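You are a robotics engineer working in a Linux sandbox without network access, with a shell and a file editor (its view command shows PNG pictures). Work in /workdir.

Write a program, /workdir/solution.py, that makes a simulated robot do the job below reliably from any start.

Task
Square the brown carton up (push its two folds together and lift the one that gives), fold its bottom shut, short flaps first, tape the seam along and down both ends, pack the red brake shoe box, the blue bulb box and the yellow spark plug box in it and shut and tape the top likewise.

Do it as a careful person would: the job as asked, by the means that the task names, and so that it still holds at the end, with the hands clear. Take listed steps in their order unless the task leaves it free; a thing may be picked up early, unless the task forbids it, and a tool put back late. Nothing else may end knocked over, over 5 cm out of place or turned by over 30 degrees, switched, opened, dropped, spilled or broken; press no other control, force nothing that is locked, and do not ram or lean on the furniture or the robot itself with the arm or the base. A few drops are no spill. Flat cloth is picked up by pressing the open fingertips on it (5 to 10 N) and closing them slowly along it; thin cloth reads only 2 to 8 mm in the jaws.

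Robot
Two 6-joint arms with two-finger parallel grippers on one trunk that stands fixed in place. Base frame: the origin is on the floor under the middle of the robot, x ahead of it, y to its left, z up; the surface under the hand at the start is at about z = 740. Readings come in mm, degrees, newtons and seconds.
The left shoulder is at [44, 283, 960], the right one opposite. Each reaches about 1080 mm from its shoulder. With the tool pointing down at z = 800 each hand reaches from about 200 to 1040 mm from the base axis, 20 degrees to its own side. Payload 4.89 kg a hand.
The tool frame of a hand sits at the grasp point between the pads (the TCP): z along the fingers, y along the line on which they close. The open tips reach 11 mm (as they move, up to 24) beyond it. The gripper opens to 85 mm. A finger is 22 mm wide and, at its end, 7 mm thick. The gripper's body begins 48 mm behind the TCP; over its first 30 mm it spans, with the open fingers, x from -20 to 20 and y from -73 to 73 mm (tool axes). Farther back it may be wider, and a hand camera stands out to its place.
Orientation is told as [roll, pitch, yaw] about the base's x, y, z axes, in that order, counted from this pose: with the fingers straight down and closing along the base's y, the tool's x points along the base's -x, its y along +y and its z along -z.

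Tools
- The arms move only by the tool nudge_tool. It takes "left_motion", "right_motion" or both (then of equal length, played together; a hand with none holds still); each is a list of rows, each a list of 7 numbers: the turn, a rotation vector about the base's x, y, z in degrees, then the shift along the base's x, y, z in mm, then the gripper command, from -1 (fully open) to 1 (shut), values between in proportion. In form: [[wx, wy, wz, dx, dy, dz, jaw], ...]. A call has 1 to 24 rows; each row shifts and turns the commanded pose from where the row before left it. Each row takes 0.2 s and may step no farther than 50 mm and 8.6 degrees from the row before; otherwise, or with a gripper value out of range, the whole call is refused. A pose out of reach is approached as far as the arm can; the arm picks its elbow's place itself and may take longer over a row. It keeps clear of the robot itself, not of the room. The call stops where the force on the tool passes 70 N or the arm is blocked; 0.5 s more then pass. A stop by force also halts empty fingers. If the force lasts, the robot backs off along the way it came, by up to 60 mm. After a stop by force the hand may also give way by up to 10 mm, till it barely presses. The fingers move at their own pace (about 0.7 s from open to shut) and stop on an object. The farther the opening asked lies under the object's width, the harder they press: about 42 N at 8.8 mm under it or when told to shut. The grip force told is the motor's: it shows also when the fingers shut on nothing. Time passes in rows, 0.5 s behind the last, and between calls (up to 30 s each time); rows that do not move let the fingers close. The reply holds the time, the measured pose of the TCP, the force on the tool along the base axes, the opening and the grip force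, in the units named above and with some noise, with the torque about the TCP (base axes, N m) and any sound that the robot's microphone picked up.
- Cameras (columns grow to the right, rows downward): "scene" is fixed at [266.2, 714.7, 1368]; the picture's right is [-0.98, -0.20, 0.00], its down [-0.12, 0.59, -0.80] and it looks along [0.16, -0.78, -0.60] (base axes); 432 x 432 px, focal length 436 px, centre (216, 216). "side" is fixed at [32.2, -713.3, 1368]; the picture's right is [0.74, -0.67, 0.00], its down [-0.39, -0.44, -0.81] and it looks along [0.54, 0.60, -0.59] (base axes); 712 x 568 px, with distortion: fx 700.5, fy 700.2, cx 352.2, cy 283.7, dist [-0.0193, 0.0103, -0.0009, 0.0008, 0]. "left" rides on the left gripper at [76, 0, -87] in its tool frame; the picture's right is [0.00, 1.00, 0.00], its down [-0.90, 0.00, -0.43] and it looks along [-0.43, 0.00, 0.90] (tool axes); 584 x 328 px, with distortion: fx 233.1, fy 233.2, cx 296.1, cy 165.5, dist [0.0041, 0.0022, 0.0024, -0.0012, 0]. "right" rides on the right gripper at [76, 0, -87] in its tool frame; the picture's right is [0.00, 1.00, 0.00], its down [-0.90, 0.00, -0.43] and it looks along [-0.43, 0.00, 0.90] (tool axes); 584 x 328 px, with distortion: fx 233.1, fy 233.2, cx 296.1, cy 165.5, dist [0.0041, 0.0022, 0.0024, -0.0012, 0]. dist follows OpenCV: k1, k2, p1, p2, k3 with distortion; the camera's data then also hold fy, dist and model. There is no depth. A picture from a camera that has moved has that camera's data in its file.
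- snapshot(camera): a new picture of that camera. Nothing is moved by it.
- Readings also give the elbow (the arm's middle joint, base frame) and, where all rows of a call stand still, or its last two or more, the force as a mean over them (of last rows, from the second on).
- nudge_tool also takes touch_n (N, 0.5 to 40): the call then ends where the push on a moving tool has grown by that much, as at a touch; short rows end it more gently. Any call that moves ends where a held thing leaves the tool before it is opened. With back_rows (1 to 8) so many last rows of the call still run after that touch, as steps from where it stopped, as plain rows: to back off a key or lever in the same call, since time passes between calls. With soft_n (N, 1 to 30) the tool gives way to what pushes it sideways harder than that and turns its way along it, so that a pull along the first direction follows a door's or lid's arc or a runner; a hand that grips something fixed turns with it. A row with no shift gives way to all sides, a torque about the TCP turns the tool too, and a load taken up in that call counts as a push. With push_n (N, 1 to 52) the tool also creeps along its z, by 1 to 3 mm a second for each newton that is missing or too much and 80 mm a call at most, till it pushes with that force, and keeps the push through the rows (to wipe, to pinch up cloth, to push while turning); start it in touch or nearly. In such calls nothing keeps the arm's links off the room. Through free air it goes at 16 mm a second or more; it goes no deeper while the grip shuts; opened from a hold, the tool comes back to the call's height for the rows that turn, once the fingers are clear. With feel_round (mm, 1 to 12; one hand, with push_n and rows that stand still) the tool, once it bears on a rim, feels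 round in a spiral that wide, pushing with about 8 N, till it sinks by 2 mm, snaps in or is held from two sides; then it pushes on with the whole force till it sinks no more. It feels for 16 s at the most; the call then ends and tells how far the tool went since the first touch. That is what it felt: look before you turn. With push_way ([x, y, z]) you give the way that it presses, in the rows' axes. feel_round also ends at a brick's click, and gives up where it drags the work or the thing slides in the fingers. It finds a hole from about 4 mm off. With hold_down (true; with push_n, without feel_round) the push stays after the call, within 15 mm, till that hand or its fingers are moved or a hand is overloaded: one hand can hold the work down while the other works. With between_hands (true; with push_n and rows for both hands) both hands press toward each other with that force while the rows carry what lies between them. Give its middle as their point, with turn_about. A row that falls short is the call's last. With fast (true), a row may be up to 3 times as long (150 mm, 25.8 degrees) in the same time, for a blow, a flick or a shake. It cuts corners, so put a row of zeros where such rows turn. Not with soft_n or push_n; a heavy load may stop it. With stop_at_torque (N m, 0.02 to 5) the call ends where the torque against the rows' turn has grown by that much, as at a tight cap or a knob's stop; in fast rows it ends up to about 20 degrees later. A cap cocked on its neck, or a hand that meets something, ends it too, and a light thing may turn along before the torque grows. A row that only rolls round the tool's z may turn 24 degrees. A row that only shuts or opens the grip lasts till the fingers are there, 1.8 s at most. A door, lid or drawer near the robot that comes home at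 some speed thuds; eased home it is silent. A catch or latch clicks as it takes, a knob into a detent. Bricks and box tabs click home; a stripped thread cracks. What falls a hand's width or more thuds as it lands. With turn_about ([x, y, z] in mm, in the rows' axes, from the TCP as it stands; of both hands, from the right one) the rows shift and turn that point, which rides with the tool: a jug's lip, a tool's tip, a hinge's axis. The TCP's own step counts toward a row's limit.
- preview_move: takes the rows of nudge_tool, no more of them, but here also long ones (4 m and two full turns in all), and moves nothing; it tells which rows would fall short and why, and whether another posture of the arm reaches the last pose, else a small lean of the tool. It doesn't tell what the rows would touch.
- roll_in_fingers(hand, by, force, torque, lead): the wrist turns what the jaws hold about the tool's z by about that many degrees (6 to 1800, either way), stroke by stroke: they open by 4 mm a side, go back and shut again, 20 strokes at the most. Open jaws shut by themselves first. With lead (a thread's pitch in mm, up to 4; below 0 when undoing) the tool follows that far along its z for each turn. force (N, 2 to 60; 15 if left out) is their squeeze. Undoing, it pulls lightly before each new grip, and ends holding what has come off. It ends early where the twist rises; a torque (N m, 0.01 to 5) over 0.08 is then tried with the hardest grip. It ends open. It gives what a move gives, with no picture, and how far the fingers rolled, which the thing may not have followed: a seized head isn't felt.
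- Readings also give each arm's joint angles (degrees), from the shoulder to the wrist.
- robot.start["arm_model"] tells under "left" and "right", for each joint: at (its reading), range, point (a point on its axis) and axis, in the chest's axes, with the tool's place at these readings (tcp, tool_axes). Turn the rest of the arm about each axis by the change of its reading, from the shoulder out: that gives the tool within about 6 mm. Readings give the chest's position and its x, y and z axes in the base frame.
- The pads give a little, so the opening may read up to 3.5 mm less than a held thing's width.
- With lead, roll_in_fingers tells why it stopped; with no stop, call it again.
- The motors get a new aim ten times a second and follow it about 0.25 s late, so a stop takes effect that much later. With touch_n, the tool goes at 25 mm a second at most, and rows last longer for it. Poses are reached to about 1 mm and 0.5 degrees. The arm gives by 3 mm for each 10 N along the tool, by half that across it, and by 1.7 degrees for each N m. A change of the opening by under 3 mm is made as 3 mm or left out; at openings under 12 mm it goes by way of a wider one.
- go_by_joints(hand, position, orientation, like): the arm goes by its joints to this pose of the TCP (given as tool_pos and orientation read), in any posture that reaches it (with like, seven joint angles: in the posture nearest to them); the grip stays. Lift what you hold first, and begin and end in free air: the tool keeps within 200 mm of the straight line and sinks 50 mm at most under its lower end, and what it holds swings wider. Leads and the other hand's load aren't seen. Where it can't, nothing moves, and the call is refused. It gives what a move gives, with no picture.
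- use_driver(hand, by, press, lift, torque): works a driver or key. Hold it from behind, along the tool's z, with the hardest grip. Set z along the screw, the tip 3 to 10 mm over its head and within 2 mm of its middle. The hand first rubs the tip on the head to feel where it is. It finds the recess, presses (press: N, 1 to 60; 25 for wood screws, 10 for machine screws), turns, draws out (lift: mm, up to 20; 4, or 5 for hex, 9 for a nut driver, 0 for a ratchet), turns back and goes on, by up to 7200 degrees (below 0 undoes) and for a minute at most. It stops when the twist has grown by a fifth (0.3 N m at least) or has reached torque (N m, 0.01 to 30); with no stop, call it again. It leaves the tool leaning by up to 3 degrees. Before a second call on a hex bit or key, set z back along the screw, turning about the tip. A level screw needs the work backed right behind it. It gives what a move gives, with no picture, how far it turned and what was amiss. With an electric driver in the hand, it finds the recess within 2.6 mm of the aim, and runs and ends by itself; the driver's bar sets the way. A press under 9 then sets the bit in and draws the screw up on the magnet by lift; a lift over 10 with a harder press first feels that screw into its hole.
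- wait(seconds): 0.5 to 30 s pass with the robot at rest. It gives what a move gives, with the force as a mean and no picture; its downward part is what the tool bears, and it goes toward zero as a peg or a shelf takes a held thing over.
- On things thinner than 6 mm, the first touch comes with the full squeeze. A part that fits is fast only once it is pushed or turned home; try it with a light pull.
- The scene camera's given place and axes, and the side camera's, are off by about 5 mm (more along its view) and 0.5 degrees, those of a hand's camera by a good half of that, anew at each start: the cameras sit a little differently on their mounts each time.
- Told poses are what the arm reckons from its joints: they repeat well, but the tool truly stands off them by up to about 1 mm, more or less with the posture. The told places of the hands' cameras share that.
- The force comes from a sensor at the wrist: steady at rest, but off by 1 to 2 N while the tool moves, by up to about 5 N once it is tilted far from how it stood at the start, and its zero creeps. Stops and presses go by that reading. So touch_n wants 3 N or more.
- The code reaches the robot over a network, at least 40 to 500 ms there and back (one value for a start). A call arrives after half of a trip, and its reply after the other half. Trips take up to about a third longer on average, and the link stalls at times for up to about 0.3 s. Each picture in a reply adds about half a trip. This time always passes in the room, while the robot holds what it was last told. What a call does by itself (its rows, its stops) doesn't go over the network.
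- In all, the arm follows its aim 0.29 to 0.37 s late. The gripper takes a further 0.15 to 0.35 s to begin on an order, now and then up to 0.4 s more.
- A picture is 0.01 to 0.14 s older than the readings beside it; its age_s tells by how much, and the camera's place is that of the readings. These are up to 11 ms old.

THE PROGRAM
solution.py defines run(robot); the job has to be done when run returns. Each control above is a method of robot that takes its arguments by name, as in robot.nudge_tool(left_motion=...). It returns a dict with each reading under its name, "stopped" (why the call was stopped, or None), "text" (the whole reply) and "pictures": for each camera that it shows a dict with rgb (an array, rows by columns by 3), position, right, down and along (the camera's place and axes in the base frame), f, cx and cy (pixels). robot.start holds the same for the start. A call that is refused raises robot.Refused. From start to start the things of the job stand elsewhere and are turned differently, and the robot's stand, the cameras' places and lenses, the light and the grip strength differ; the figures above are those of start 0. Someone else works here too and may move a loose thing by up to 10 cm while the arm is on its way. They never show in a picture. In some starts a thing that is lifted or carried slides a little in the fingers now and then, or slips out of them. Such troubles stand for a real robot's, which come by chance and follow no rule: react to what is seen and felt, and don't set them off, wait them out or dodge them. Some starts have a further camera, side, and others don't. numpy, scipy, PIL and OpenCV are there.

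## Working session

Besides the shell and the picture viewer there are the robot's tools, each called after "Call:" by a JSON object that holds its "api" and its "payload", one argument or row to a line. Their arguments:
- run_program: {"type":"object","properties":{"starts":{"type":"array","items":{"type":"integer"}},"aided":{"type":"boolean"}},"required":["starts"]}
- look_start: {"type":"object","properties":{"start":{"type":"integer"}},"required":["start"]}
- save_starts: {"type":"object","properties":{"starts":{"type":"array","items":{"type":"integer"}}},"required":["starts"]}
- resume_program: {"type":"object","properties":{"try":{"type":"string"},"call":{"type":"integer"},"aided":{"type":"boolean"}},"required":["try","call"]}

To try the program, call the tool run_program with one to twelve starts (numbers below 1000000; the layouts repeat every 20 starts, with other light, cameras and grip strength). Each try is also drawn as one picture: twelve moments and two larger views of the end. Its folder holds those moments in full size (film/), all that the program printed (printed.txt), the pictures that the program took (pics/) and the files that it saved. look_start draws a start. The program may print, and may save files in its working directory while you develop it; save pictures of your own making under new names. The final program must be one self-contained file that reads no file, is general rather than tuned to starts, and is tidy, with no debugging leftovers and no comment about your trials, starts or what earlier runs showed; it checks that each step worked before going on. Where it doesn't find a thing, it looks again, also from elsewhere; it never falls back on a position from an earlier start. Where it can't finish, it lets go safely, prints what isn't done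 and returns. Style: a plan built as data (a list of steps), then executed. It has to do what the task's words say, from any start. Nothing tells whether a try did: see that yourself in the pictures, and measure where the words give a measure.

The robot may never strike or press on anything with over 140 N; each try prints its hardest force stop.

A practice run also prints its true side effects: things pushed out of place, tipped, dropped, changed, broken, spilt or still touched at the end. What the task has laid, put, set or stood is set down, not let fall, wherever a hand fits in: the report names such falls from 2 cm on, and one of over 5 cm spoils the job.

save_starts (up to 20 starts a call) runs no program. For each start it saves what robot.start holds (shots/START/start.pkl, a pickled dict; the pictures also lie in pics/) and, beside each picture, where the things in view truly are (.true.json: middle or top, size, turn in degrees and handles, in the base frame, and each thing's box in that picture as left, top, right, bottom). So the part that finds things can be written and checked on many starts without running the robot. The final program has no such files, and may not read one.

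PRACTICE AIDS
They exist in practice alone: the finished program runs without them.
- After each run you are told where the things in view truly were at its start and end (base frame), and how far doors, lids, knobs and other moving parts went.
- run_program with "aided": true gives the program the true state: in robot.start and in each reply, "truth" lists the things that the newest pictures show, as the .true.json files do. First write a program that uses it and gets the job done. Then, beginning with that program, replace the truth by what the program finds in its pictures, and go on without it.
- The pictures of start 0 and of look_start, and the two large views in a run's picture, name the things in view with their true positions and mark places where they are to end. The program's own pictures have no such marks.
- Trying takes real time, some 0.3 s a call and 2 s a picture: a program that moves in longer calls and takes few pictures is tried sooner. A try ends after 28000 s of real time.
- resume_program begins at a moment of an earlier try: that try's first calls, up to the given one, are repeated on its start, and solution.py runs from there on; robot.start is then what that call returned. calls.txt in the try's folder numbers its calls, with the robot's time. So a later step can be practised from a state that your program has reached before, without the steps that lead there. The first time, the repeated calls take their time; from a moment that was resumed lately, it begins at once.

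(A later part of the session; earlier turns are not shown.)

```bash
cd /workdir && cat dev/core.py dev/motion.py
```

```text
import itertools

import cv2
import numpy as np
from scipy import ndimage, optimize, stats
from scipy.spatial.transform import Rotation

X, Y, Z = np.eye(3)
HANDS = ('left', 'right')
OTHER = {'left': 'right', 'right': 'left'}
TABLE = 740.0


# ---------------------------------------------------------------- geometry

def vec(*v):
    return np.array(v, float)


def unit(v):
    v = np.asarray(v, float)
    return v / np.linalg.norm(v, axis=-1, keepdims=True)


def sind(a):
    return np.sin(np.radians(a))


def cosd(a):
    return np.cos(np.radians(a))


def wrap(a, mid=0.0, period=360.0):
    return (a - mid + period / 2) % period - period / 2 + mid


def heading(a):
    return vec(cosd(a), sind(a), 0)


def cross(a, b):
    return a[..., [1, 2, 0]] * b[..., [2, 0, 1]] - a[..., [2, 0, 1]] * b[..., [1, 2, 0]]


def rot(axis, degrees):
    x, y, z = unit(axis)
    K = np.array([[0, -z, y], [z, 0, -x], [-y, x, 0]])
    return np.eye(3) + sind(degrees) * K + (1 - cosd(degrees)) * K @ K


def pose(p=(0, 0, 0), R=np.eye(3)):
    T = np.eye(4)
    T[:3, :3], T[:3, 3] = R, p
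    return T


def flat_pose(x, y, yaw, z=TABLE):
    """A level pose, or an array of them."""
    T = np.tile(np.eye(4), np.shape(yaw) + (1, 1))
    T[..., 0, 0] = T[..., 1, 1] = cosd(yaw)
    T[..., 1, 0], T[..., 0, 1] = sind(yaw), -sind(yaw)
    T[..., 0, 3], T[..., 1, 3], T[..., 2, 3] = x, y, z
    return T


def aim(p, z, x):
    """The pose at p with its z along z and its x as near as can be to x."""
    z = unit(z)
    x = unit(x - z * (x @ z))
    return pose(p, np.column_stack([x, cross(z, x), z]))


def shifted(T, d):
    return pose(T[:3, 3] + d, T[:3, :3])


def place(T, points):
    """Points given in the frame T (or in each of an array of frames), in the outer frame."""
    points = np.asarray(points, float)
    return points @ np.swapaxes(T[..., :3, :3], -1, -2) + (T[..., None, :3, 3] if T.ndim > 2 else T[:3, 3])


def inv(T):
    return np.linalg.inv(T)


def turn_between(A, B):
    return Rotation.from_matrix(B[:3, :3] @ A[:3, :3].T).as_rotvec(degrees=True)


def blend(A, B, t):
    R = Rotation.from_rotvec(turn_between(A, B) * t, degrees=True).as_matrix()
    return pose(A[:3, 3] + (B[:3, 3] - A[:3, 3]) * t, R @ A[:3, :3])


def apart(A, B):
    """Distance in mm and angle in degrees between two poses."""
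    return np.linalg.norm(A[:3, 3] - B[:3, 3]), np.linalg.norm(turn_between(A, B))


def yaw_of(T):
    return np.degrees(np.arctan2(T[..., 1, 0], T[..., 0, 0]))


def slide(A, B, t):
    """The level pose a fraction t of the way from A to B, which may be arrays of poses."""
    x, y = np.moveaxis((A + t * (B - A))[..., :2, 3], -1, 0)
    return flat_pose(x, y, yaw_of(A) + t * wrap(yaw_of(B) - yaw_of(A)))


# ---------------------------------------------------------------- the arms

SHOULDER = vec(60, -420, 960)
UPPER_ARM, FOREARM, SIDE_STEP, WRIST, HAND = 425.0, 392.0, 134.0, 100.0, 242.0
JOINT_RANGE = np.array([[-160, 160], [-88, 105], [14, 161], [-60, 266], [16, 150], [-170, 170]], float)
MIRROR = np.diag([1.0, -1.0, 1.0, 1.0])


def joints_for(hand, T):
    """Joint angles (elbow up) for an array of tool poses; nan where out of reach."""
    T = MIRROR @ T @ MIRROR if hand == 'left' else np.asarray(T)
    x, z = T[..., :3, 0], T[..., :3, 2]
    w = T[..., :3, 3] - HAND * z - SHOULDER
    with np.errstate(invalid='ignore', divide='ignore'):
        q1 = np.arctan2(w[..., 1], w[..., 0]) - np.arcsin(SIDE_STEP / np.hypot(w[..., 0], w[..., 1]))
        out = np.stack([np.cos(q1), np.sin(q1), 0 * q1], -1)
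        side = cross(Z, out)
        q5 = np.arccos((z * side).sum(-1))
        d = unit(cross(z, side))
        far, high = ((w - WRIST * d) * out).sum(-1), (w - WRIST * d)[..., 2]
        q3 = np.arccos((far ** 2 + high ** 2 - UPPER_ARM ** 2 - FOREARM ** 2) / (2 * UPPER_ARM * FOREARM))
        q2 = np.arctan2(far, high) - np.arctan2(FOREARM * np.sin(q3), UPPER_ARM + FOREARM * np.cos(q3))
        q4 = q2 + q3 + np.arctan2(d[..., 2], (d * out).sum(-1))
        q6 = np.arctan2((cross(x, d) * z).sum(-1), -(d * x).sum(-1))
    return wrap(np.degrees(np.stack([q1, q2, q3, q4, q5, q6], -1)), JOINT_RANGE.mean(1))


def skeleton(hand, q):
    """The tool poses and the link spheres (centres, radii) for an array of joint angles."""
    q1, q2, q3, q4, q5, q6 = np.radians(q).T[:, :, None]
    out = np.cos(q1) * X + np.sin(q1) * Y
    side = cross(Z, out)
    elbow = SHOULDER + UPPER_ARM * (np.sin(q2) * out + np.cos(q2) * Z)
    wrist = elbow + FOREARM * (np.sin(q2 + q3) * out + np.cos(q2 + q3) * Z)
    d = np.cos(q2 + q3 - q4) * out - np.sin(q2 + q3 - q4) * Z
    z = np.cos(q5) * side + np.sin(q5) * cross(side, d)
    x = -np.cos(q6) * d - np.sin(q6) * cross(z, d)
    knee = wrist + SIDE_STEP * side
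    hub = knee + WRIST * d
    T = np.tile(np.eye(4), (len(q), 1, 1))
    T[:, :3] = np.stack([x, cross(z, x), z, hub + HAND * z], -1)
    foot = SHOULDER + 0 * out
    links = [(foot - 100 * Z, foot + 20 * Z, 66, 2), (foot + 138 * side, elbow + 138 * side, 62, 7),
             (elbow + 175 * side + (foot - elbow) / 28, elbow, 72, 1),
             (elbow + 70 * side, elbow + 20 * side, 60, 2), (elbow + 7 * side, wrist + 7 * side, 46, 8),
             (wrist - 8 * side, knee, 43, 4), (knee - 18 * d, hub, 43, 3), (hub - 16 * z, hub + 135 * z, 43, 5)]
    centres = np.stack([a + (b - a) * t for a, b, _, n in links for t in np.linspace(0, 1, n)], 1)
    radii = np.concatenate([[r] * n for _, _, r, n in links])
    if hand == 'left':
        return MIRROR @ T @ MIRROR, centres * vec(1, -1, 1), radii
    return T, centres, radii


def tip_length(width):
    """How far the fingertips reach beyond the TCP at an opening."""
    return np.sqrt(56.8 ** 2 - (width / 2 - 5.44) ** 2) - 32.2


def hand_spheres(width):
    """Rows of x, y, z, radius in the tool frame: palm, camera, cable box, knuckles and fingers."""
    tip = tip_length(width)
    side = [(24, -82, 22), (45 + width / 9, -74, 20), (width / 2 + 17, tip - 52, 18),
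            (width / 2 + 5, tip - 28, 11), (width / 2 + 4, tip - 9, 9)]
    return np.array([(0, 0, -68, 22), (86, 0, -98, 20), (54, 0, -114, 15), (-42, 0, -101, 25)]
                    + [(0, s * y, z, r) for y, z, r in side for s in (-1, 1)], float)


class Block:
    """A box-shaped obstacle: the pose of its middle and its half sizes."""

    def __init__(self, T, half):
        self.T, self.half = T, np.asarray(half, float)

    def distance(self, points):
        d = np.abs((points - self.T[:3, 3]) @ self.T[:3, :3]) - self.half
        return np.linalg.norm(np.maximum(d, 0), axis=-1) + np.minimum(d.max(-1), 0)


TRUNK = {'plate': Block(pose((25, 0, 700)), (140, 572, 97)),
         'mast': Block(pose((-87, 0, 1150)), (32, 32, 360)),
         'head': Block(pose((-40, 0, 1520)), (60, 125, 60))}


def arm_spheres(hand, q, extra):
    """Link spheres followed by the spheres `extra`, which ride on the tool."""
    T, centres, radii = skeleton(hand, q)
    return np.concatenate([centres, place(T, extra[:, :3])], 1), np.concatenate([radii, extra[:, 3]])


def gap(a, b):
    """The least gap between two sets of spheres, for each moment."""
    squares = (a[0] ** 2).sum(-1)[:, :, None] + (b[0] ** 2).sum(-1)[:, None] - 2 * a[0] @ b[0].transpose(0, 2, 1)
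    return (np.sqrt(np.abs(squares)) - a[1][:, None] - b[1]).min((1, 2))


def clearances(hand, q, extra, blocks):
    """For each row of joint angles, the room in mm to each block, to the arm itself and to the joints' stops."""
    centres, radii = arm_spheres(hand, q, extra)
    room = {name: (b.distance(centres[:, 3:]) - radii[3:]).min(1) for name, b in {**TRUNK, **blocks}.items()}

    def part(first, last=None):
        return centres[:, first:last], radii[first:last]

    room['itself'] = np.minimum(gap(part(0, 8), part(20)), gap(part(10, 20), part(30))) + 12
    room['upper arm'] = gap(part(0, 8), part(30, 46)) - 22
    room['joints'] = 8 * np.minimum(q - JOINT_RANGE[:, 0], JOINT_RANGE[:, 1] - q).min(1)
    room['reach'] = (UPPER_ARM + FOREARM) * (cosd(JOINT_RANGE[2, 0] / 2) - cosd(q[:, 2] / 2))
    return {name: np.nan_to_num(r, nan=-999.0) for name, r in room.items()}


def least_room(tasks, blocks):
    """`tasks` gives for one hand or both an array of poses [choice, moment] and the spheres that ride on the
    tool. Returns the least clearance of each choice; the joints have to get from each moment to the next."""
    rooms, bodies = [], []
    for hand, (poses, extra) in tasks.items():
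        q = np.unwrap(joints_for(hand, poses), period=360, axis=-2).reshape(-1, 6)
        rooms += clearances(hand, q, extra, blocks).values()
        bodies.append(arm_spheres(hand, q, extra))
    if len(bodies) == 2:
        rooms.append(np.nan_to_num(gap(*bodies), nan=-999.0))
    return np.min(rooms, 0).reshape(poses.shape[:-2]).min(-1)


# ---------------------------------------------------------------- moving

class Trouble(Exception):
    """A step did not work out."""


JOINT_SWEEP = vec(1.6, 1.6, 1.2, 0.8, 0.8, 0.5)
DOWN = np.diag([-1.0, 1.0, -1.0])
SHUT, WIDE, FINGER = 0.0, 85.0, 22.0
NO_LOAD = np.zeros((0, 4))
REST = {'left': pose((400, 330, 1150), DOWN), 'right': pose((400, -520, 1150), DOWN)}


class Arms:
    """The two arms: their commanded poses, their readings, and moves that keep clear of the known things."""

    def __init__(self, robot):
        self.robot, self.read = robot, dict(robot.start)
        self.aim = {h: self.pose(h) for h in HANDS}
        self.jaw = {h: SHUT if self.read[h + '_finger_force'] > 10 else min(self.width(h), WIDE) for h in HANDS}
        self.load = {h: NO_LOAD for h in HANDS}
        self.blocks = {'table': Block(pose((700, 0, TABLE - 100)), (540, 1200, 100))}
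        self.random = np.random.default_rng(0)
        self.sounds = ''

    def note(self, reply):
        self.read.update(reply)
        self.sounds += str(reply.get('heard') or '')

    def pose(self, hand):
        R = Rotation.from_euler('xyz', self.read[hand + '_orientation'], degrees=True).as_matrix()
        return pose(self.read[hand + '_tool_pos'], R @ DOWN)

    def force(self, hand):
        return np.array(self.read[hand + '_wrist_force'], float)

    def width(self, hand):
        return self.read[hand + '_grip_width']

    def wait(self, seconds=0.5):
        self.note(self.robot.wait(seconds=seconds))

    def run(self, paths, step=45.0, turn=8.0, **options):
        """Play the hands' lists of poses together. False if the robot stopped early."""
        paths = {h: [p] if np.ndim(p) == 2 else list(p) for h, p in paths.items()}
        at, moments = {h: self.aim[h] for h in paths}, []
        for goals in zip(*paths.values()):
            goals = dict(zip(paths, goals))
            n = int(max(np.ceil(np.max(np.divide(apart(at[h], goals[h]), (step, turn))) - 1e-6) for h in paths))
            n = max(n, 1)
            moments += [{h: blend(at[h], goals[h], (i + 1) / n) for h in paths} for i in range(n)]
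            at = goals
        while moments:
            rows = {h: [] for h in paths}
            for moment in moments[:24]:
                for h, T in moment.items():
                    row = [*turn_between(self.aim[h], T), *(T - self.aim[h])[:3, 3], 1 - 2 * self.jaw[h] / WIDE]
                    rows[h].append([float(x) for x in row])
                    self.aim[h] = T
            self.note(self.robot.nudge_tool(**{h + '_motion': r for h, r in rows.items()}, **options))
            if 'out of reach' in self.read['text']:
                self.read['stopped'] = self.read['stopped'] or 'a pose was out of reach'
            stopped = self.read['stopped']
            if not stopped:
                moments = moments[24:]
                continue
            self.aim = {h: self.pose(h) for h in HANDS}
            if 'held thing' not in stopped or any(len(self.load[h]) for h in paths):
                return False
            # Empty fingers have merely parted from what they were pushing: go on from here.
            done = np.argmin([sum(sum(apart(self.aim[h], m[h])) for h in paths) for m in moments[:24]])
            return self.run({h: [m[h] for m in moments[done:]] for h in paths}, step, turn, **options)
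        return True

    def move(self, paths, **options):
        if not self.run(paths, **options):
            raise Trouble('a move was stopped: ' + self.read['stopped'])

    def shift(self, hand, d, **options):
        self.move({hand: shifted(self.aim[hand], d)}, **options)

    def touch(self, hand, goal, newtons=4.0, step=4.0):
        """Go toward a pose till something is felt. Returns the distance that was left to go."""
        self.run({hand: goal}, step=step, touch_n=newtons)
        return apart(self.aim[hand], goal)[0]

    def hold_down(self, hand, newtons):
        """Press straight down, and keep pressing till the hand is moved again."""
        self.move({hand: [self.aim[hand]] * 8}, push_n=newtons, push_way=[0, 0, -1], hold_down=True)
        self.aim[hand] = self.pose(hand)

    def grip(self, hand, width):
        self.jaw[hand] = width
        self.move({hand: self.aim[hand]})

    def spheres(self, hand):
        return np.vstack([hand_spheres(min(max(self.jaw[hand], self.width(hand)), WIDE)), self.load[hand]])

    def between_arms(self, hand, q):
        """The gap between one arm at these joint angles and the other where it is."""
        other = OTHER[hand]
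        still = arm_spheres(other, joints_for(other, self.aim[other][None]), self.spheres(other))
        return np.nan_to_num(gap(arm_spheres(hand, q, self.spheres(hand)), still), nan=999.0)

    def room(self, hand, q):
        return np.array([*clearances(hand, q, self.spheres(hand), self.blocks).values(), self.between_arms(hand, q)])

    def easiest(self, hand, choices):
        """The index of the list of poses with room enough whose first is the least way off."""
        choices = np.array(choices)
        room = least_room({hand: (choices, self.spheres(hand))}, self.blocks)
        way = np.abs(joints_for(hand, choices[:, 0]) - joints_for(hand, self.aim[hand][None])) @ JOINT_SWEEP
        if room.max() < 0:
            raise Trouble('the %s hand cannot get there' % hand)
        return int(np.nanargmax(10 * np.minimum(room, 40) - way))

    def go(self, goals):
        """Take the hands to their poses one after the other; an arm that is in the way goes to rest first."""
        def free(hand):
            return self.between_arms(hand, joints_for(hand, goals[hand][None]))[0]

        for hand in sorted(goals, key=free, reverse=True):
            if free(hand) < 12:
                self.travel(OTHER[hand], REST[OTHER[hand]])
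            self.travel(hand, goals[hand])

    def travel(self, hand, goal, margin=30.0):
        """Take a hand to a pose along a way that keeps clear of everything known."""
        ends = joints_for(hand, np.array([self.aim[hand], goal]))
        if not (np.abs(ends[1] - JOINT_RANGE.mean(1)) <= np.ptp(JOINT_RANGE, axis=1) / 2).all():
            raise Trouble('a pose is out of reach of the %s hand' % hand)
        at_ends = self.room(hand, ends) - 4

        def line(a, b, fine):
            return np.linspace(a, b, int(np.abs((b - a) * JOINT_SWEEP).max() / fine) + 2)

        def free(a, b):
            q = line(a, b, 3.0)
            away = np.abs(q[:, None] - ends).max(-1).T
            need = np.minimum(margin, (at_ends[:, :, None] + 0.8 * away).min(1))
            return (self.room(hand, q) >= need).all()

        way = self.find_way(hand, ends, free)
        for a, b in zip(way, way[1:]):
            self.move({hand: self.thin(skeleton(hand, line(a, b, 1.0))[0]) + [goal] * 2 * (b is way[-1])})
        # Rows are steps from a commanded pose, so what the arm stands off in free air is taken out here.
        if np.max(np.divide(apart(self.pose(hand), goal), (1.0, 0.4))) > 1:
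            self.aim[hand] = self.pose(hand)
            self.move({hand: [goal] * 2})

    def find_way(self, hand, ends, free):
        """Corners of a free way in joint space: straight, over the top, or by two growing trees."""
        start, goal = ends
        lifted = [joints_for(hand, np.array([shifted(T, up * Z) for T in skeleton(hand, ends)[0]]))
                  for up in (70, 150, 250)]
        ways = [[start, goal]] + [[start, *q[part], goal] for q in lifted if not np.isnan(q).any()
                                  for part in ([0], [1], [0, 1])]
        for way in ways:
            if all(free(a, b) for a, b in zip(way, way[1:])):
                return way
        trees = [[[start]], [[goal]]]
        for i in range(1500):
            grown, other = trees[i % 2], trees[1 - i % 2]
            target = start + (goal - start) * self.random.random() + self.random.normal(0, 20 + i / 40, 6)
            branch = min(grown, key=lambda b: np.linalg.norm(b[-1] - target))
            tip = branch[-1] + (target - branch[-1]) * min(1, 25 / np.linalg.norm(target - branch[-1]))
            if not free(branch[-1], tip):
                continue
            grown.append(branch + [tip])
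            nearest = min(other, key=lambda b: np.linalg.norm(b[-1] - tip))
            if free(nearest[-1], tip):
                way = (grown[-1] + nearest[::-1])[::-1 if i % 2 else 1]
                short = [0]
                while short[-1] < len(way) - 1:
                    k = short[-1]
                    short.append(next(j for j in range(len(way) - 1, k, -1) if j == k + 1 or free(way[k], way[j])))
                return [way[k] for k in short]
        raise Trouble('no free way for the %s hand' % hand)

    @staticmethod
    def thin(poses):
        """As few of these closely spaced poses as one row each allows."""
        kept = [poses[0]]
        for T, following in zip(poses[1:], poses[2:]):
            distance, angle = apart(kept[-1], following)
            if distance > 44 or angle > 7.9:
                kept.append(T)
        return kept[1:] + [poses[-1]]
```

```bash
cd /workdir && cat dev/things.py
```

```text
# ---------------------------------------------------------------- the things and the ways to handle them

CARD = 3.5
LONG, SHORT, FLAP = 240.0, 170.0, 85.0
LONG_HINGE, SHORT_HINGE = 50.5, 47.0
BOTTOM, TOP = 0, 1
SHORT_FLAPS, LONG_FLAPS = 0, 1
ROLL_WITH_END_UP = {BOTTOM: 180, TOP: 0}
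RIM_HEIGHT = {BOTTOM: 2 * LONG_HINGE + FLAP, TOP: 2 * LONG_HINGE + CARD}
# Card springs back: how far each pair of flaps is pushed (less over the packed boxes), and where it then rests.
PUSHED_TO = {(BOTTOM, SHORT_FLAPS): 133, (TOP, SHORT_FLAPS): 110, (BOTTOM, LONG_FLAPS): 90, (TOP, LONG_FLAPS): 90}
RESTS_AT = {(BOTTOM, SHORT_FLAPS): 88, (TOP, SHORT_FLAPS): 71, (BOTTOM, LONG_FLAPS): 53, (TOP, LONG_FLAPS): 53}
# From this angle on, one long flap keeps the short flaps down.
COVERING = 55
FLAT = 3
FOOTPRINT = cuboid(np.linspace(-124, 124, 7), np.linspace(-89, 89, 5), (0,))

# The gun's frame: x along the handle toward the head, y toward the roll, z along the roller's axis.
GUN = [('handle', np.vstack([cuboid((-55, 76), (-11, 11), (-10, 10)), cuboid((-55, 76), (-5, 5), (-16, 16))])),
       ('roll', drum(130.5, 26, 53, (-24, 24))), ('handle', drum(130.5, 26, 35.5, (26,)))]
GUN_HEIGHT, GUN_NOSE, HANDLE_WIDTH = 29.0, 243.0, 22.0
# The rounded handle as the camera of the hand that holds it sees it.
EDGES_APART, EDGES_HEIGHT, HANDLE_END = 20.0, 13.6, vec(68, 0, 16.3)
GUN_SPHERES = vec((-42, 0, 0, 20), (-10, 0, 0, 20), (22, 0, 0, 20), (131, 26, 0, 59), (192, -13, 0, 34),
                  (224, -26, 16, 20), (224, -26, -16, 20))
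# The hand leans back from the head, the more the better for taping, with a fingertip just short of the roll.
GUN_GRIPS = [aim((77 - 11 * cosd(a) - 21 * sind(a), 0, 4), X * sind(a) - Z * cosd(a), -X) for a in range(22, -1, -2)]
ROLLER, ROLLER_RADIUS = vec(235, -33, 0), 12.5

BOARD_HEIGHT = 18.0
LEAFLET_FOOT = pose((-96, 0, 0), rot(Y, 27))
LEAFLET = [('paper', place(LEAFLET_FOOT, cuboid((0,), (-210, 210), (0, 297))))]
BOX_SIZES = {'red': (115, 56, 36), 'blue': (78, 46, 44), 'yellow': (90, 28, 27)}
# Where each box goes so that the hand fits in beside it: x, y, yaw and roll in the carton, and the grip's offset.
PACKING = {'red': (-53, -11, -56, -5, 14), 'blue': (57, -18, -127, 8, 8), 'yellow': (-3, 32, 139, -8, -20)}


def leaning_parts(angle):
    """The carton on its lower long wall, with its short walls lifted by `angle` toward +x."""
    lower = cuboid((-121, 121), (-134, 134), (2,))
    return [('card', np.vstack([lower, lower + (SHORT * cosd(angle), 0, max(SHORT * sind(angle) - 2, 7))]))]


def carton_parts(roll, folds):
    """The panels of the squared carton over its place on the table; x runs along the long walls.

    `folds[end, kind, side]` are the angles of the flaps."""
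    panels = []
    for kind, (out, across, half, wide, hinge) in enumerate(((X, Y, LONG / 2, SHORT / 2, SHORT_HINGE),
                                                             (Y, X, SHORT / 2, LONG / 2, LONG_HINGE))):
        for side in (0, 1):
            axes = np.array([(2 * side - 1) * out, across, Z])
            panels.append(cuboid((half, half + CARD), (-wide - CARD, wide + CARD), (-hinge, hinge)) @ axes)
            for end in (BOTTOM, TOP):
                flap = place(pose((half, 0, hinge), rot(Y, -folds[end, kind, side])),
                             cuboid((0, CARD), (-wide, wide), (0, FLAP)))
                panels.append(flap * (1, 1, 2 * end - 1) @ axes)
    turned = np.array(panels) @ rot(X, roll).T
    return [('open card', panel - turned[..., 2].min() * Z) for panel in turned]


def middle_height(roll, folds):
    return carton_parts(roll, folds)[0][1][:, 2].mean()


def block_round(T, parts):
    corners = np.vstack([points for _, points in parts])
    return Block(T @ pose((corners.min(0) + corners.max(0)) / 2), np.ptp(corners, axis=0) / 2)


def riding(spheres, grip):
    """Spheres of a held thing, in the frame of the tool that stands at `grip` in the thing's frame."""
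    return np.column_stack([place(inv(grip), spheres[:, :3]), spheres[:, 3]])


def backed(T, distance):
    return T @ pose((0, 0, -distance))


def fingertips(point, outward, lean, width, up=Z):
    """The hand leaning from `up` toward `outward`, camera outside, the inner edge of both tips at `point`."""
    T = aim(point, -up * cosd(lean) - outward * sind(lean), outward)
    return T @ pose((FINGER / 2, 0, -tip_length(width)))


def squaring_hands(angle):
    """Hand poses at the low fold and at the rising fold, in the frame of the carton's lower long wall.

    On its way up the second hand turns so that one finger comes to bear on the top wall: from there on it
    holds the carton by itself."""
    lean = np.clip(angle - 65, 0, 30)
    squeeze = np.interp(angle, (8, 15, 25), (16, 8, 0))
    rise = 22 * sind(lean)
    low = vec(-121 + squeeze + rise * cosd(angle) - np.interp(angle, (20, 70), (0, 3)), 0, 1 + rise)
    tilt, twist = np.interp(angle, (40, 68), (0, 26)), np.interp(angle, (68, 88), (0, 60))
    depth = np.interp(angle, (0, 30, 70, 86, 92, 110, 135), (15, 22, 20, 20, 25, 25, 23.5))
    height = max(1, 2 * CARD + SHORT * sind(angle) - depth)
    at_corner = SHORT * cosd(angle) + CARD * sind(angle) - (depth - CARD) * sind(tilt) * sind(twist)
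    on_wall = ((height - CARD) * cosd(angle) + CARD) / sind(angle) if angle > 60 else at_corner
    high = vec(120 + max(at_corner, on_wall) - squeeze, 22 - 18 * sind(tilt), height)
    turned = pose(high, rot(Z, -twist) @ rot(X, -tilt)) @ fingertips(vec(0, -25, 0), X, 0, 50)
    return np.array([fingertips(low, -X, lean, 60), turned])


def clamp_hands(height, tilt, gap_mm):
    """Hand poses on the two end walls at a height over the carton's place, tilted about its length."""
    return np.array([fingertips(s * X * (LONG / 2 + CARD + gap_mm) + height * Z, s * X, 30, 70, rot(X, tilt) @ Z)
                     for s in (-1, 1)])


def flap_hands(kind, angle, gap_mm=0.0):
    """Hand poses on two facing flaps folded in by `angle`, from the middle of the long flaps' hinges (the rim)."""
    axis, half, height = (Y, SHORT / 2, 0) if kind == LONG_FLAPS else (X, LONG / 2, SHORT_HINGE - LONG_HINGE)
    radius = np.interp(angle, (0, 60), (70, 60))
    lean = np.interp(angle, (0, 60, 90, 135), (12, 24, 24, 24) if kind == LONG_FLAPS else (6, 16, 18, 12))
    out = half - radius * sind(angle) + (CARD + gap_mm) * cosd(angle)
    up = height + radius * cosd(angle) + (CARD + gap_mm) * sind(angle)
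    return np.array([fingertips(s * out * axis + up * Z, s * axis, lean, 50) for s in (-1, 1)])


def keeping_hand(up):
    """The hand that keeps both short flaps down, a finger on each, beside the long flap on the rim's +y side."""
    return fingertips(vec(0, 22, up), Y, 6, WIDE)


def gun_at(along, up, lean):
    """The gun's pose with its roller's axis at (along, up) from the rim, rolling toward the rim's +x."""
    return aim(vec(along, 0, up), Y, X * sind(lean) - Z * cosd(lean)) @ pose(-ROLLER)


def holding_hand(along, stagger, radius, lean, angle=90):
    """The pose (from the rim) and the opening that keep a fingertip on the same spot of each long flap as it shuts.

    The spots are `radius` from the hinges and `stagger` before and behind `along`, so that the hand can lean aside."""
    across = SHORT / 2 - radius * sind(angle) + CARD * cosd(angle)
    width = min(2 * np.hypot(stagger, across) - 7, WIDE)
    middle = vec(along, 0, radius * cosd(angle) + CARD * sind(angle))
    return fingertips(middle, -unit((across, stagger, 0)), lean, width) @ pose(-FINGER * X), width


def wrung(hold, angle):
    """The tool's pose in the gun's frame with the fingers turned against the handle, about the roller's axis."""
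    return pose(hold[:3, 3], rot(Z, angle) @ hold[:3, :3])


AT_END, ON_SEAM = LONG / 2 + CARD + ROLLER_RADIUS, CARD + ROLLER_RADIUS
# The roller's straight runs: from and to (along, up), the way that it presses, and the gun's lean.
FIRST_END = ((-AT_END, -56), (-AT_END, -4), (1, 0), 5)
SEAM = ((-117, ON_SEAM), (120, ON_SEAM), (0, -1), -20)
SECOND_END = ((AT_END, -6), (AT_END, -56), (-1, 0), -60)
# Its stops in free air, as along, up and lean.
GUN_ARRIVES = (-AT_END - 30, -8, -2)
ROUND_FIRST_EDGE = [(-AT_END - 12, -4, 5), (-AT_END - 12, 32, -4)]
ROUND_SECOND_EDGE = [(120, ON_SEAM + 12, -20), (AT_END + 16, ON_SEAM + 8, -45), (AT_END + 16, -6, -60)]
GUN_LEAVES = [(AT_END + 10, -48, -56), (AT_END + 16, 10, -50), (AT_END + 20, 110, -35)]
# The other hand holds the flaps shut till the roller is on them, and steadies the carton for the second end.
FIRST_HOLD, FIRST_HOLD_UNTIL = (80, 29, 62, 45), -78
SECOND_HOLD, SECOND_HOLD_FROM = (-85, 0, 44, 15), 80


def box_grip(hue, size):
    """The tool's pose in a box's frame."""
    return pose((PACKING[hue][4], 0, size[2] / 2 + tip_length(size[1]) - 20), DOWN)


def packed_pose(hue, size, way):
    """A box's pose just over the floor of the upright carton, in one of four mirrored layouts."""
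    x, y, yaw, roll, _ = PACKING[hue]
    T = pose((x, y, 2 * CARD + 3 + size[2] / 2 + size[1] / 2 * sind(abs(roll))), rot(Z, yaw) @ rot(X, roll))
    return pose(R=rot(Z, 180 * (way // 2))) @ (MIRROR @ T @ MIRROR if way % 2 else T)


class Ground:
    """A map of the table top: how far each spot is from the edge and from anything that lies on it."""
    CELL, HEIGHT = 5.0, 75.0
    CORNER = vec(100, -1150, TABLE)

    def __init__(self, pictures, carton, gun):
        cells = self.CORNER + self.CELL * np.stack([*np.mgrid[:250, :380], np.zeros((250, 380))], -1)
        green = np.max([p.sample(p.hues['table'] * (p.light > -0.7), cells) for p in pictures], 0) > 0.6
        green = ndimage.binary_opening(ndimage.binary_closing(green), iterations=2)
        labels, _ = ndimage.label(ndimage.binary_opening(green, np.ones((13, 13))))
        areas = np.bincount(labels[labels > 0])
        spots = cells[np.isin(labels, np.flatnonzero(areas > areas.max() / 8))]
        (x, y), size, yaw = cv2.minAreaRect(np.float32(spots[:, :2]))
        self.table = Block(flat_pose(x, y, yaw, TABLE - 100), (size[0] / 2, size[1] / 2, 100))
        self.front, self.back = np.percentile(spots[:, 0], (0.2, 99.8))
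        taken = ~green & (self.table.distance(cells - 100 * Z) < -15) & (carton.distance(cells + 5 * Z) > 14)
        taken = ndimage.binary_opening(taken) | (gun.distance(cells + GUN_HEIGHT * Z) < 0)
        self.free = self.CELL * (ndimage.distance_transform_edt(~taken) - ndimage.distance_transform_edt(taken))

    def beside(self, points):
        index = np.nan_to_num((points - self.CORNER)[..., :2]) / self.CELL
        return ndimage.map_coordinates(self.free, np.moveaxis(index, -1, 0), order=1, mode='nearest')

    def distance(self, points):
        beside, over = self.beside(points), points[..., 2] - TABLE - self.HEIGHT
        return np.hypot(np.maximum(beside, 0), np.maximum(over, 0)) + np.minimum(np.maximum(beside, over), 0)

    def overhang(self, frames, outline):
        """For each frame, how far a footprint sticks out over the table's edge."""
        return np.maximum(self.table.distance(place(frames, outline) - 100 * Z).max(-1), 0)

    def room_for(self, frames, outline):
        return np.minimum(self.beside(place(frames, outline)).min(-1), 45 - 0.8 * self.overhang(frames, outline))


class Thing:
    """Something on the table: its painted parts over a level pose, and where it was last seen."""

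    def __init__(self, name, parts, hue, area, least, spin):
        self.name, self.parts, self.hue, self.area, self.least, self.spin = name, parts, hue, area, least, spin
        self.place = self.shape = None

    def reshape(self, *shape):
        self.shape = shape

    def shapes(self):
        """The shapes in which it may be found, the likeliest first."""
        return [self.shape or ()]

    def twins(self, T):
        """The poses that look the same as T."""
        return [T]

    def looks(self):
        return self.parts

    def corners(self):
        return np.vstack([points for _, points in self.parts])

    def middle(self):
        """Where, on the table, the middle of its patch of colour lies."""
        return self.parts[0][1].mean(0) * (1, 1, 0)

    def distance(self, points):
        return np.min([block_round(self.place, [part]).distance(points) for part in self.parts], 0)

    def best_fit(self, pictures, within):
        """The best pose no farther than `within` from the last, the weight that it covers and how well it fits."""
        patches = [T for p in pictures for T in p.patches(self.hue, TABLE + 0.7 * self.corners()[:, 2].max(), *self.area)]
        seeds = [T @ pose(-self.middle()) for T in spun(patches, self.spin)]
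        if self.place is not None:
            seeds = [self.place] + [T for T in seeds if apart(T, self.place)[0] < within]
        return fit(pictures, self.looks(), seeds, np.clip(np.ptp(self.corners()[:, 0]) / 12, 8, 30))

    def spot(self, pictures, within=140, shapes=None):
        """Find it in whichever shape fits best; the first has the benefit of the doubt. False if none fits."""
        before, found = self.shape or (), []
        for i, shape in enumerate(shapes or self.shapes()):
            self.reshape(*shape)
            T, total, quality = self.best_fit(pictures, within)
            if quality >= self.least:
                found.append((total * (1 if i else 1.03), T, shape))
        if not found:
            self.reshape(*before)
            return False
        _, T, shape = max(found, key=lambda f: f[0])
        self.reshape(*shape)
        self.place = T if self.place is None else min(self.twins(T), key=lambda twin: apart(twin, self.place)[1])
        return True


class Carton(Thing):
    """Leaning at first, by an angle that is FLAT when it lies folded; then a square tube, rolled about its length."""

    def __init__(self):
        super().__init__('carton', None, 'card', (1.5e4, 3e5), 0.55, 90)
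        self.reshape(FLAT, 0, np.zeros((2, 2, 2)))
        self.maybe = []

    def reshape(self, *shape):
        self.shape = self.lean, self.roll, self.folds = shape
        self.parts = carton_parts(self.roll, self.folds) if self.lean == 90 else leaning_parts(self.lean)

    def shapes(self):
        return [self.shape] + [s for s in self.maybe if not all(map(np.array_equal, s, self.shape))]

    def folded(self, flaps, angle):
        """Its shape with some flaps, an index into its folds, at another angle."""
        folds = self.folds.copy()
        folds[flaps] = angle
        return self.lean, self.roll, folds

    def twins(self, T):
        return [T, T @ pose(2 * self.middle(), rot(Z, 180))]

    def middle(self):
        return block_round(pose(), self.parts).T[:3, 3] * (1, 1, 0)

    def distance(self, points):
        return block_round(self.place, self.parts).distance(points)

    def rim(self, end):
        return self.place @ pose(RIM_HEIGHT[end] * Z)

    def tell_sides(self, pictures):
        """The flat carton's outline is the same both ways round: the slots between its upper flaps tell which."""
        def slot_depth(T):
            depths = []
            for v, p in itertools.product((*range(-125, -55, 10), *range(65, 135, 10)), pictures):
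                across = place(T, [(u, v, 11) for u in np.arange(38, 63)])
                if p.sample(p.hues['card'], across[[0, -1]]).min() > 0.5:
                    light = p.sample(p.light, across)
                    depths.append(np.median(light) - light.min())
            return np.mean(depths or [0])

        self.place = max(self.twins(self.place), key=slot_depth)

    def tape_seen(self, end, pictures):
        """For the first end, the seam and the second end: the share of it that is more orange than the card beside it."""
        def yellowness(picture, points):
            return -picture.sample(picture.blueness, place(self.rim(end), points), np.nan)

        runs = [cuboid((s * (LONG / 2 + CARD),), (0,), np.arange(-30, -5, 4)) for s in (-1, 1)]
        shares = []
        for points, facing in ((runs[0], -X), (cuboid(np.arange(-110, 111, 10), (0,), (CARD,)), Z), (runs[1], X)):
            gains = [np.fmax(yellowness(p, points + 9 * Y), yellowness(p, points - 9 * Y))
                     - np.fmin(yellowness(p, points + 48 * Y), yellowness(p, points - 48 * Y))
                     for p in pictures if (place(inv(self.rim(end)), p.told[:3, 3]) - points[0]) @ facing > 20]
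            shares.append(np.mean(np.any(np.array(gains) > 0.12, 0)))
        return shares


class Gun(Thing):
    """`hold` is the tool's pose in the gun's frame, and `home` where the gun was first taken from."""
    hand, width, opening, squeeze, spheres = 'right', HANDLE_WIDTH, 45.0, SHUT, GUN_SPHERES

    def __init__(self):
        super().__init__('tape gun', moved(pose(GUN_HEIGHT * Z), GUN), 'red', (1500, 6000), 0.4, 180)
        self.body = pose(GUN_HEIGHT * Z)
        self.grip = self.hold = self.home = self.wring = None

    def spot(self, pictures, within=140, shapes=None):
        """Near the shoulder the elbow allows less lean."""
        if not super().spot(pictures, within, shapes):
            return False
        elbow = joints_for(self.hand, self.place @ self.body @ np.array(GUN_GRIPS))[:, 2]
        self.grip = GUN_GRIPS[np.nanargmin(np.maximum(elbow, JOINT_RANGE[2, 1] - 3))]
        return True

    def way_up(self):
        """Held level, its weight would turn it in the fingers: so the handle is drawn up till it hangs head down."""
        x = self.grip[0, 3]
        return [pose((x, 0, (GUN_NOSE - x) * sind(a) - GUN_HEIGHT * (1 - cosd(a)) + under_nose), rot(Y, a)) @ pose(-x * X)
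                for a, under_nose in ((0, 0), (12, 1), (24, 2), (36, 3), (48, 14), (60, 30), (70, 110))]

    def see_hold(self, picture, tool):
        """See how it sits in the fingers, from the two edges of the handle and the place where it meets the roll."""
        rows, middle = np.arange(4, 205), int(picture.K[0, 2])
        slope = np.abs(ndimage.gaussian_filter(picture.rgb @ vec(1, -1, 0), (1, 1.2), order=(0, 1))) + 1e-3

        def edge(side):
            rough = 20 + np.argmax(picture.hues['red'][rows, middle + 20 * side::side] < 0.5, 1)
            rough = np.clip(np.polyval(stats.siegelslopes(rough, rows), rows), 20, 200).round().astype(int)
            near = rough[:, None] + np.arange(-4, 5)
            return stats.siegelslopes(np.average(near, 1, slope[rows[:, None], middle + side * near] ** 4), rows)

        def on_ray(row, depth):
            return place(inv(tool), picture.on_ray((middle, row), depth)) * (1, 0, 1)

        widths = np.add(edge(-1), edge(1))
        a, b = (on_ray(row, picture.K[0, 0] * EDGES_APART / np.polyval(widths, row)) for row in (20, 170))
        edges = aim(a, cross(b - a, Y), b - a) @ pose(-EDGES_HEIGHT * Z)
        roll_shows = np.percentile(picture.blueness[200:, middle - 14:middle + 15], 20, axis=1) < -0.15
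        near, far = place(inv(edges), on_ray(200 + np.argmax(roll_shows), vec(0, 100)))
        end = near + (far - near) * (HANDLE_END[2] - near[2]) / (far - near)[2]
        hold = inv(edges @ pose(end - HANDLE_END))
        believable = np.max(np.divide(apart(hold, self.grip), (45, 35))) < 1
        if believable and np.linalg.norm(place(hold @ inv(self.hold), ROLLER) - ROLLER) > 7:
            self.hold = hold


class Box(Thing):
    """A box that lies on the board, the table or the carton's floor, on its back or on its side."""
    hand = 'left'

    def __init__(self, hue):
        super().__init__(hue + ' box', None, hue, (250, 1.1e4), 0.35, 360)
        self.hold = self.home = None
        self.reshape(BOARD_HEIGHT, False)

    def reshape(self, *shape):
        self.shape = self.level, self.on_side = shape
        self.size = vec(*BOX_SIZES[self.hue])[[0, 2, 1] if self.on_side else [0, 1, 2]]
        self.body = pose((self.level + self.size[2] / 2) * Z)
        self.parts = [(self.hue, place(self.body, centred(self.size)))]
        self.grip, self.width = box_grip(self.hue, self.size), self.size[1]
        self.opening, self.squeeze = min(self.width + 26, WIDE), self.width - 9
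        radius = np.hypot(*self.size[1:]) / 2
        self.spheres = np.array([(x, 0, 0, radius) for x in np.linspace(-1, 1, 3) * (self.size[0] - radius) / 2])

    def shapes(self):
        return [self.shape] + [s for s in itertools.product((BOARD_HEIGHT, 0), (False, True)) if s != self.shape]

    def twins(self, T):
        return spun([T], 180)

    def way_up(self):
        return [pose(), pose(120 * Z)]

    def looks(self):
        """Its colour has to end where the box does."""
        return [('not ' + self.hue, place(self.body, centred(self.size + 24)))] + self.parts

    def spot(self, pictures, within=140, shapes=None):
        """A box that is still at its place also lies as it did. Of any other, one picture does not tell the height."""
        before = self.place
        if shapes is None and before is not None:
            if super().spot(pictures, within, [self.shape]) and apart(before, self.place)[0] < 12:
                return True
            self.place = before
            if len(pictures) == 1:
                return False
        return super().spot(pictures, within, shapes)
```

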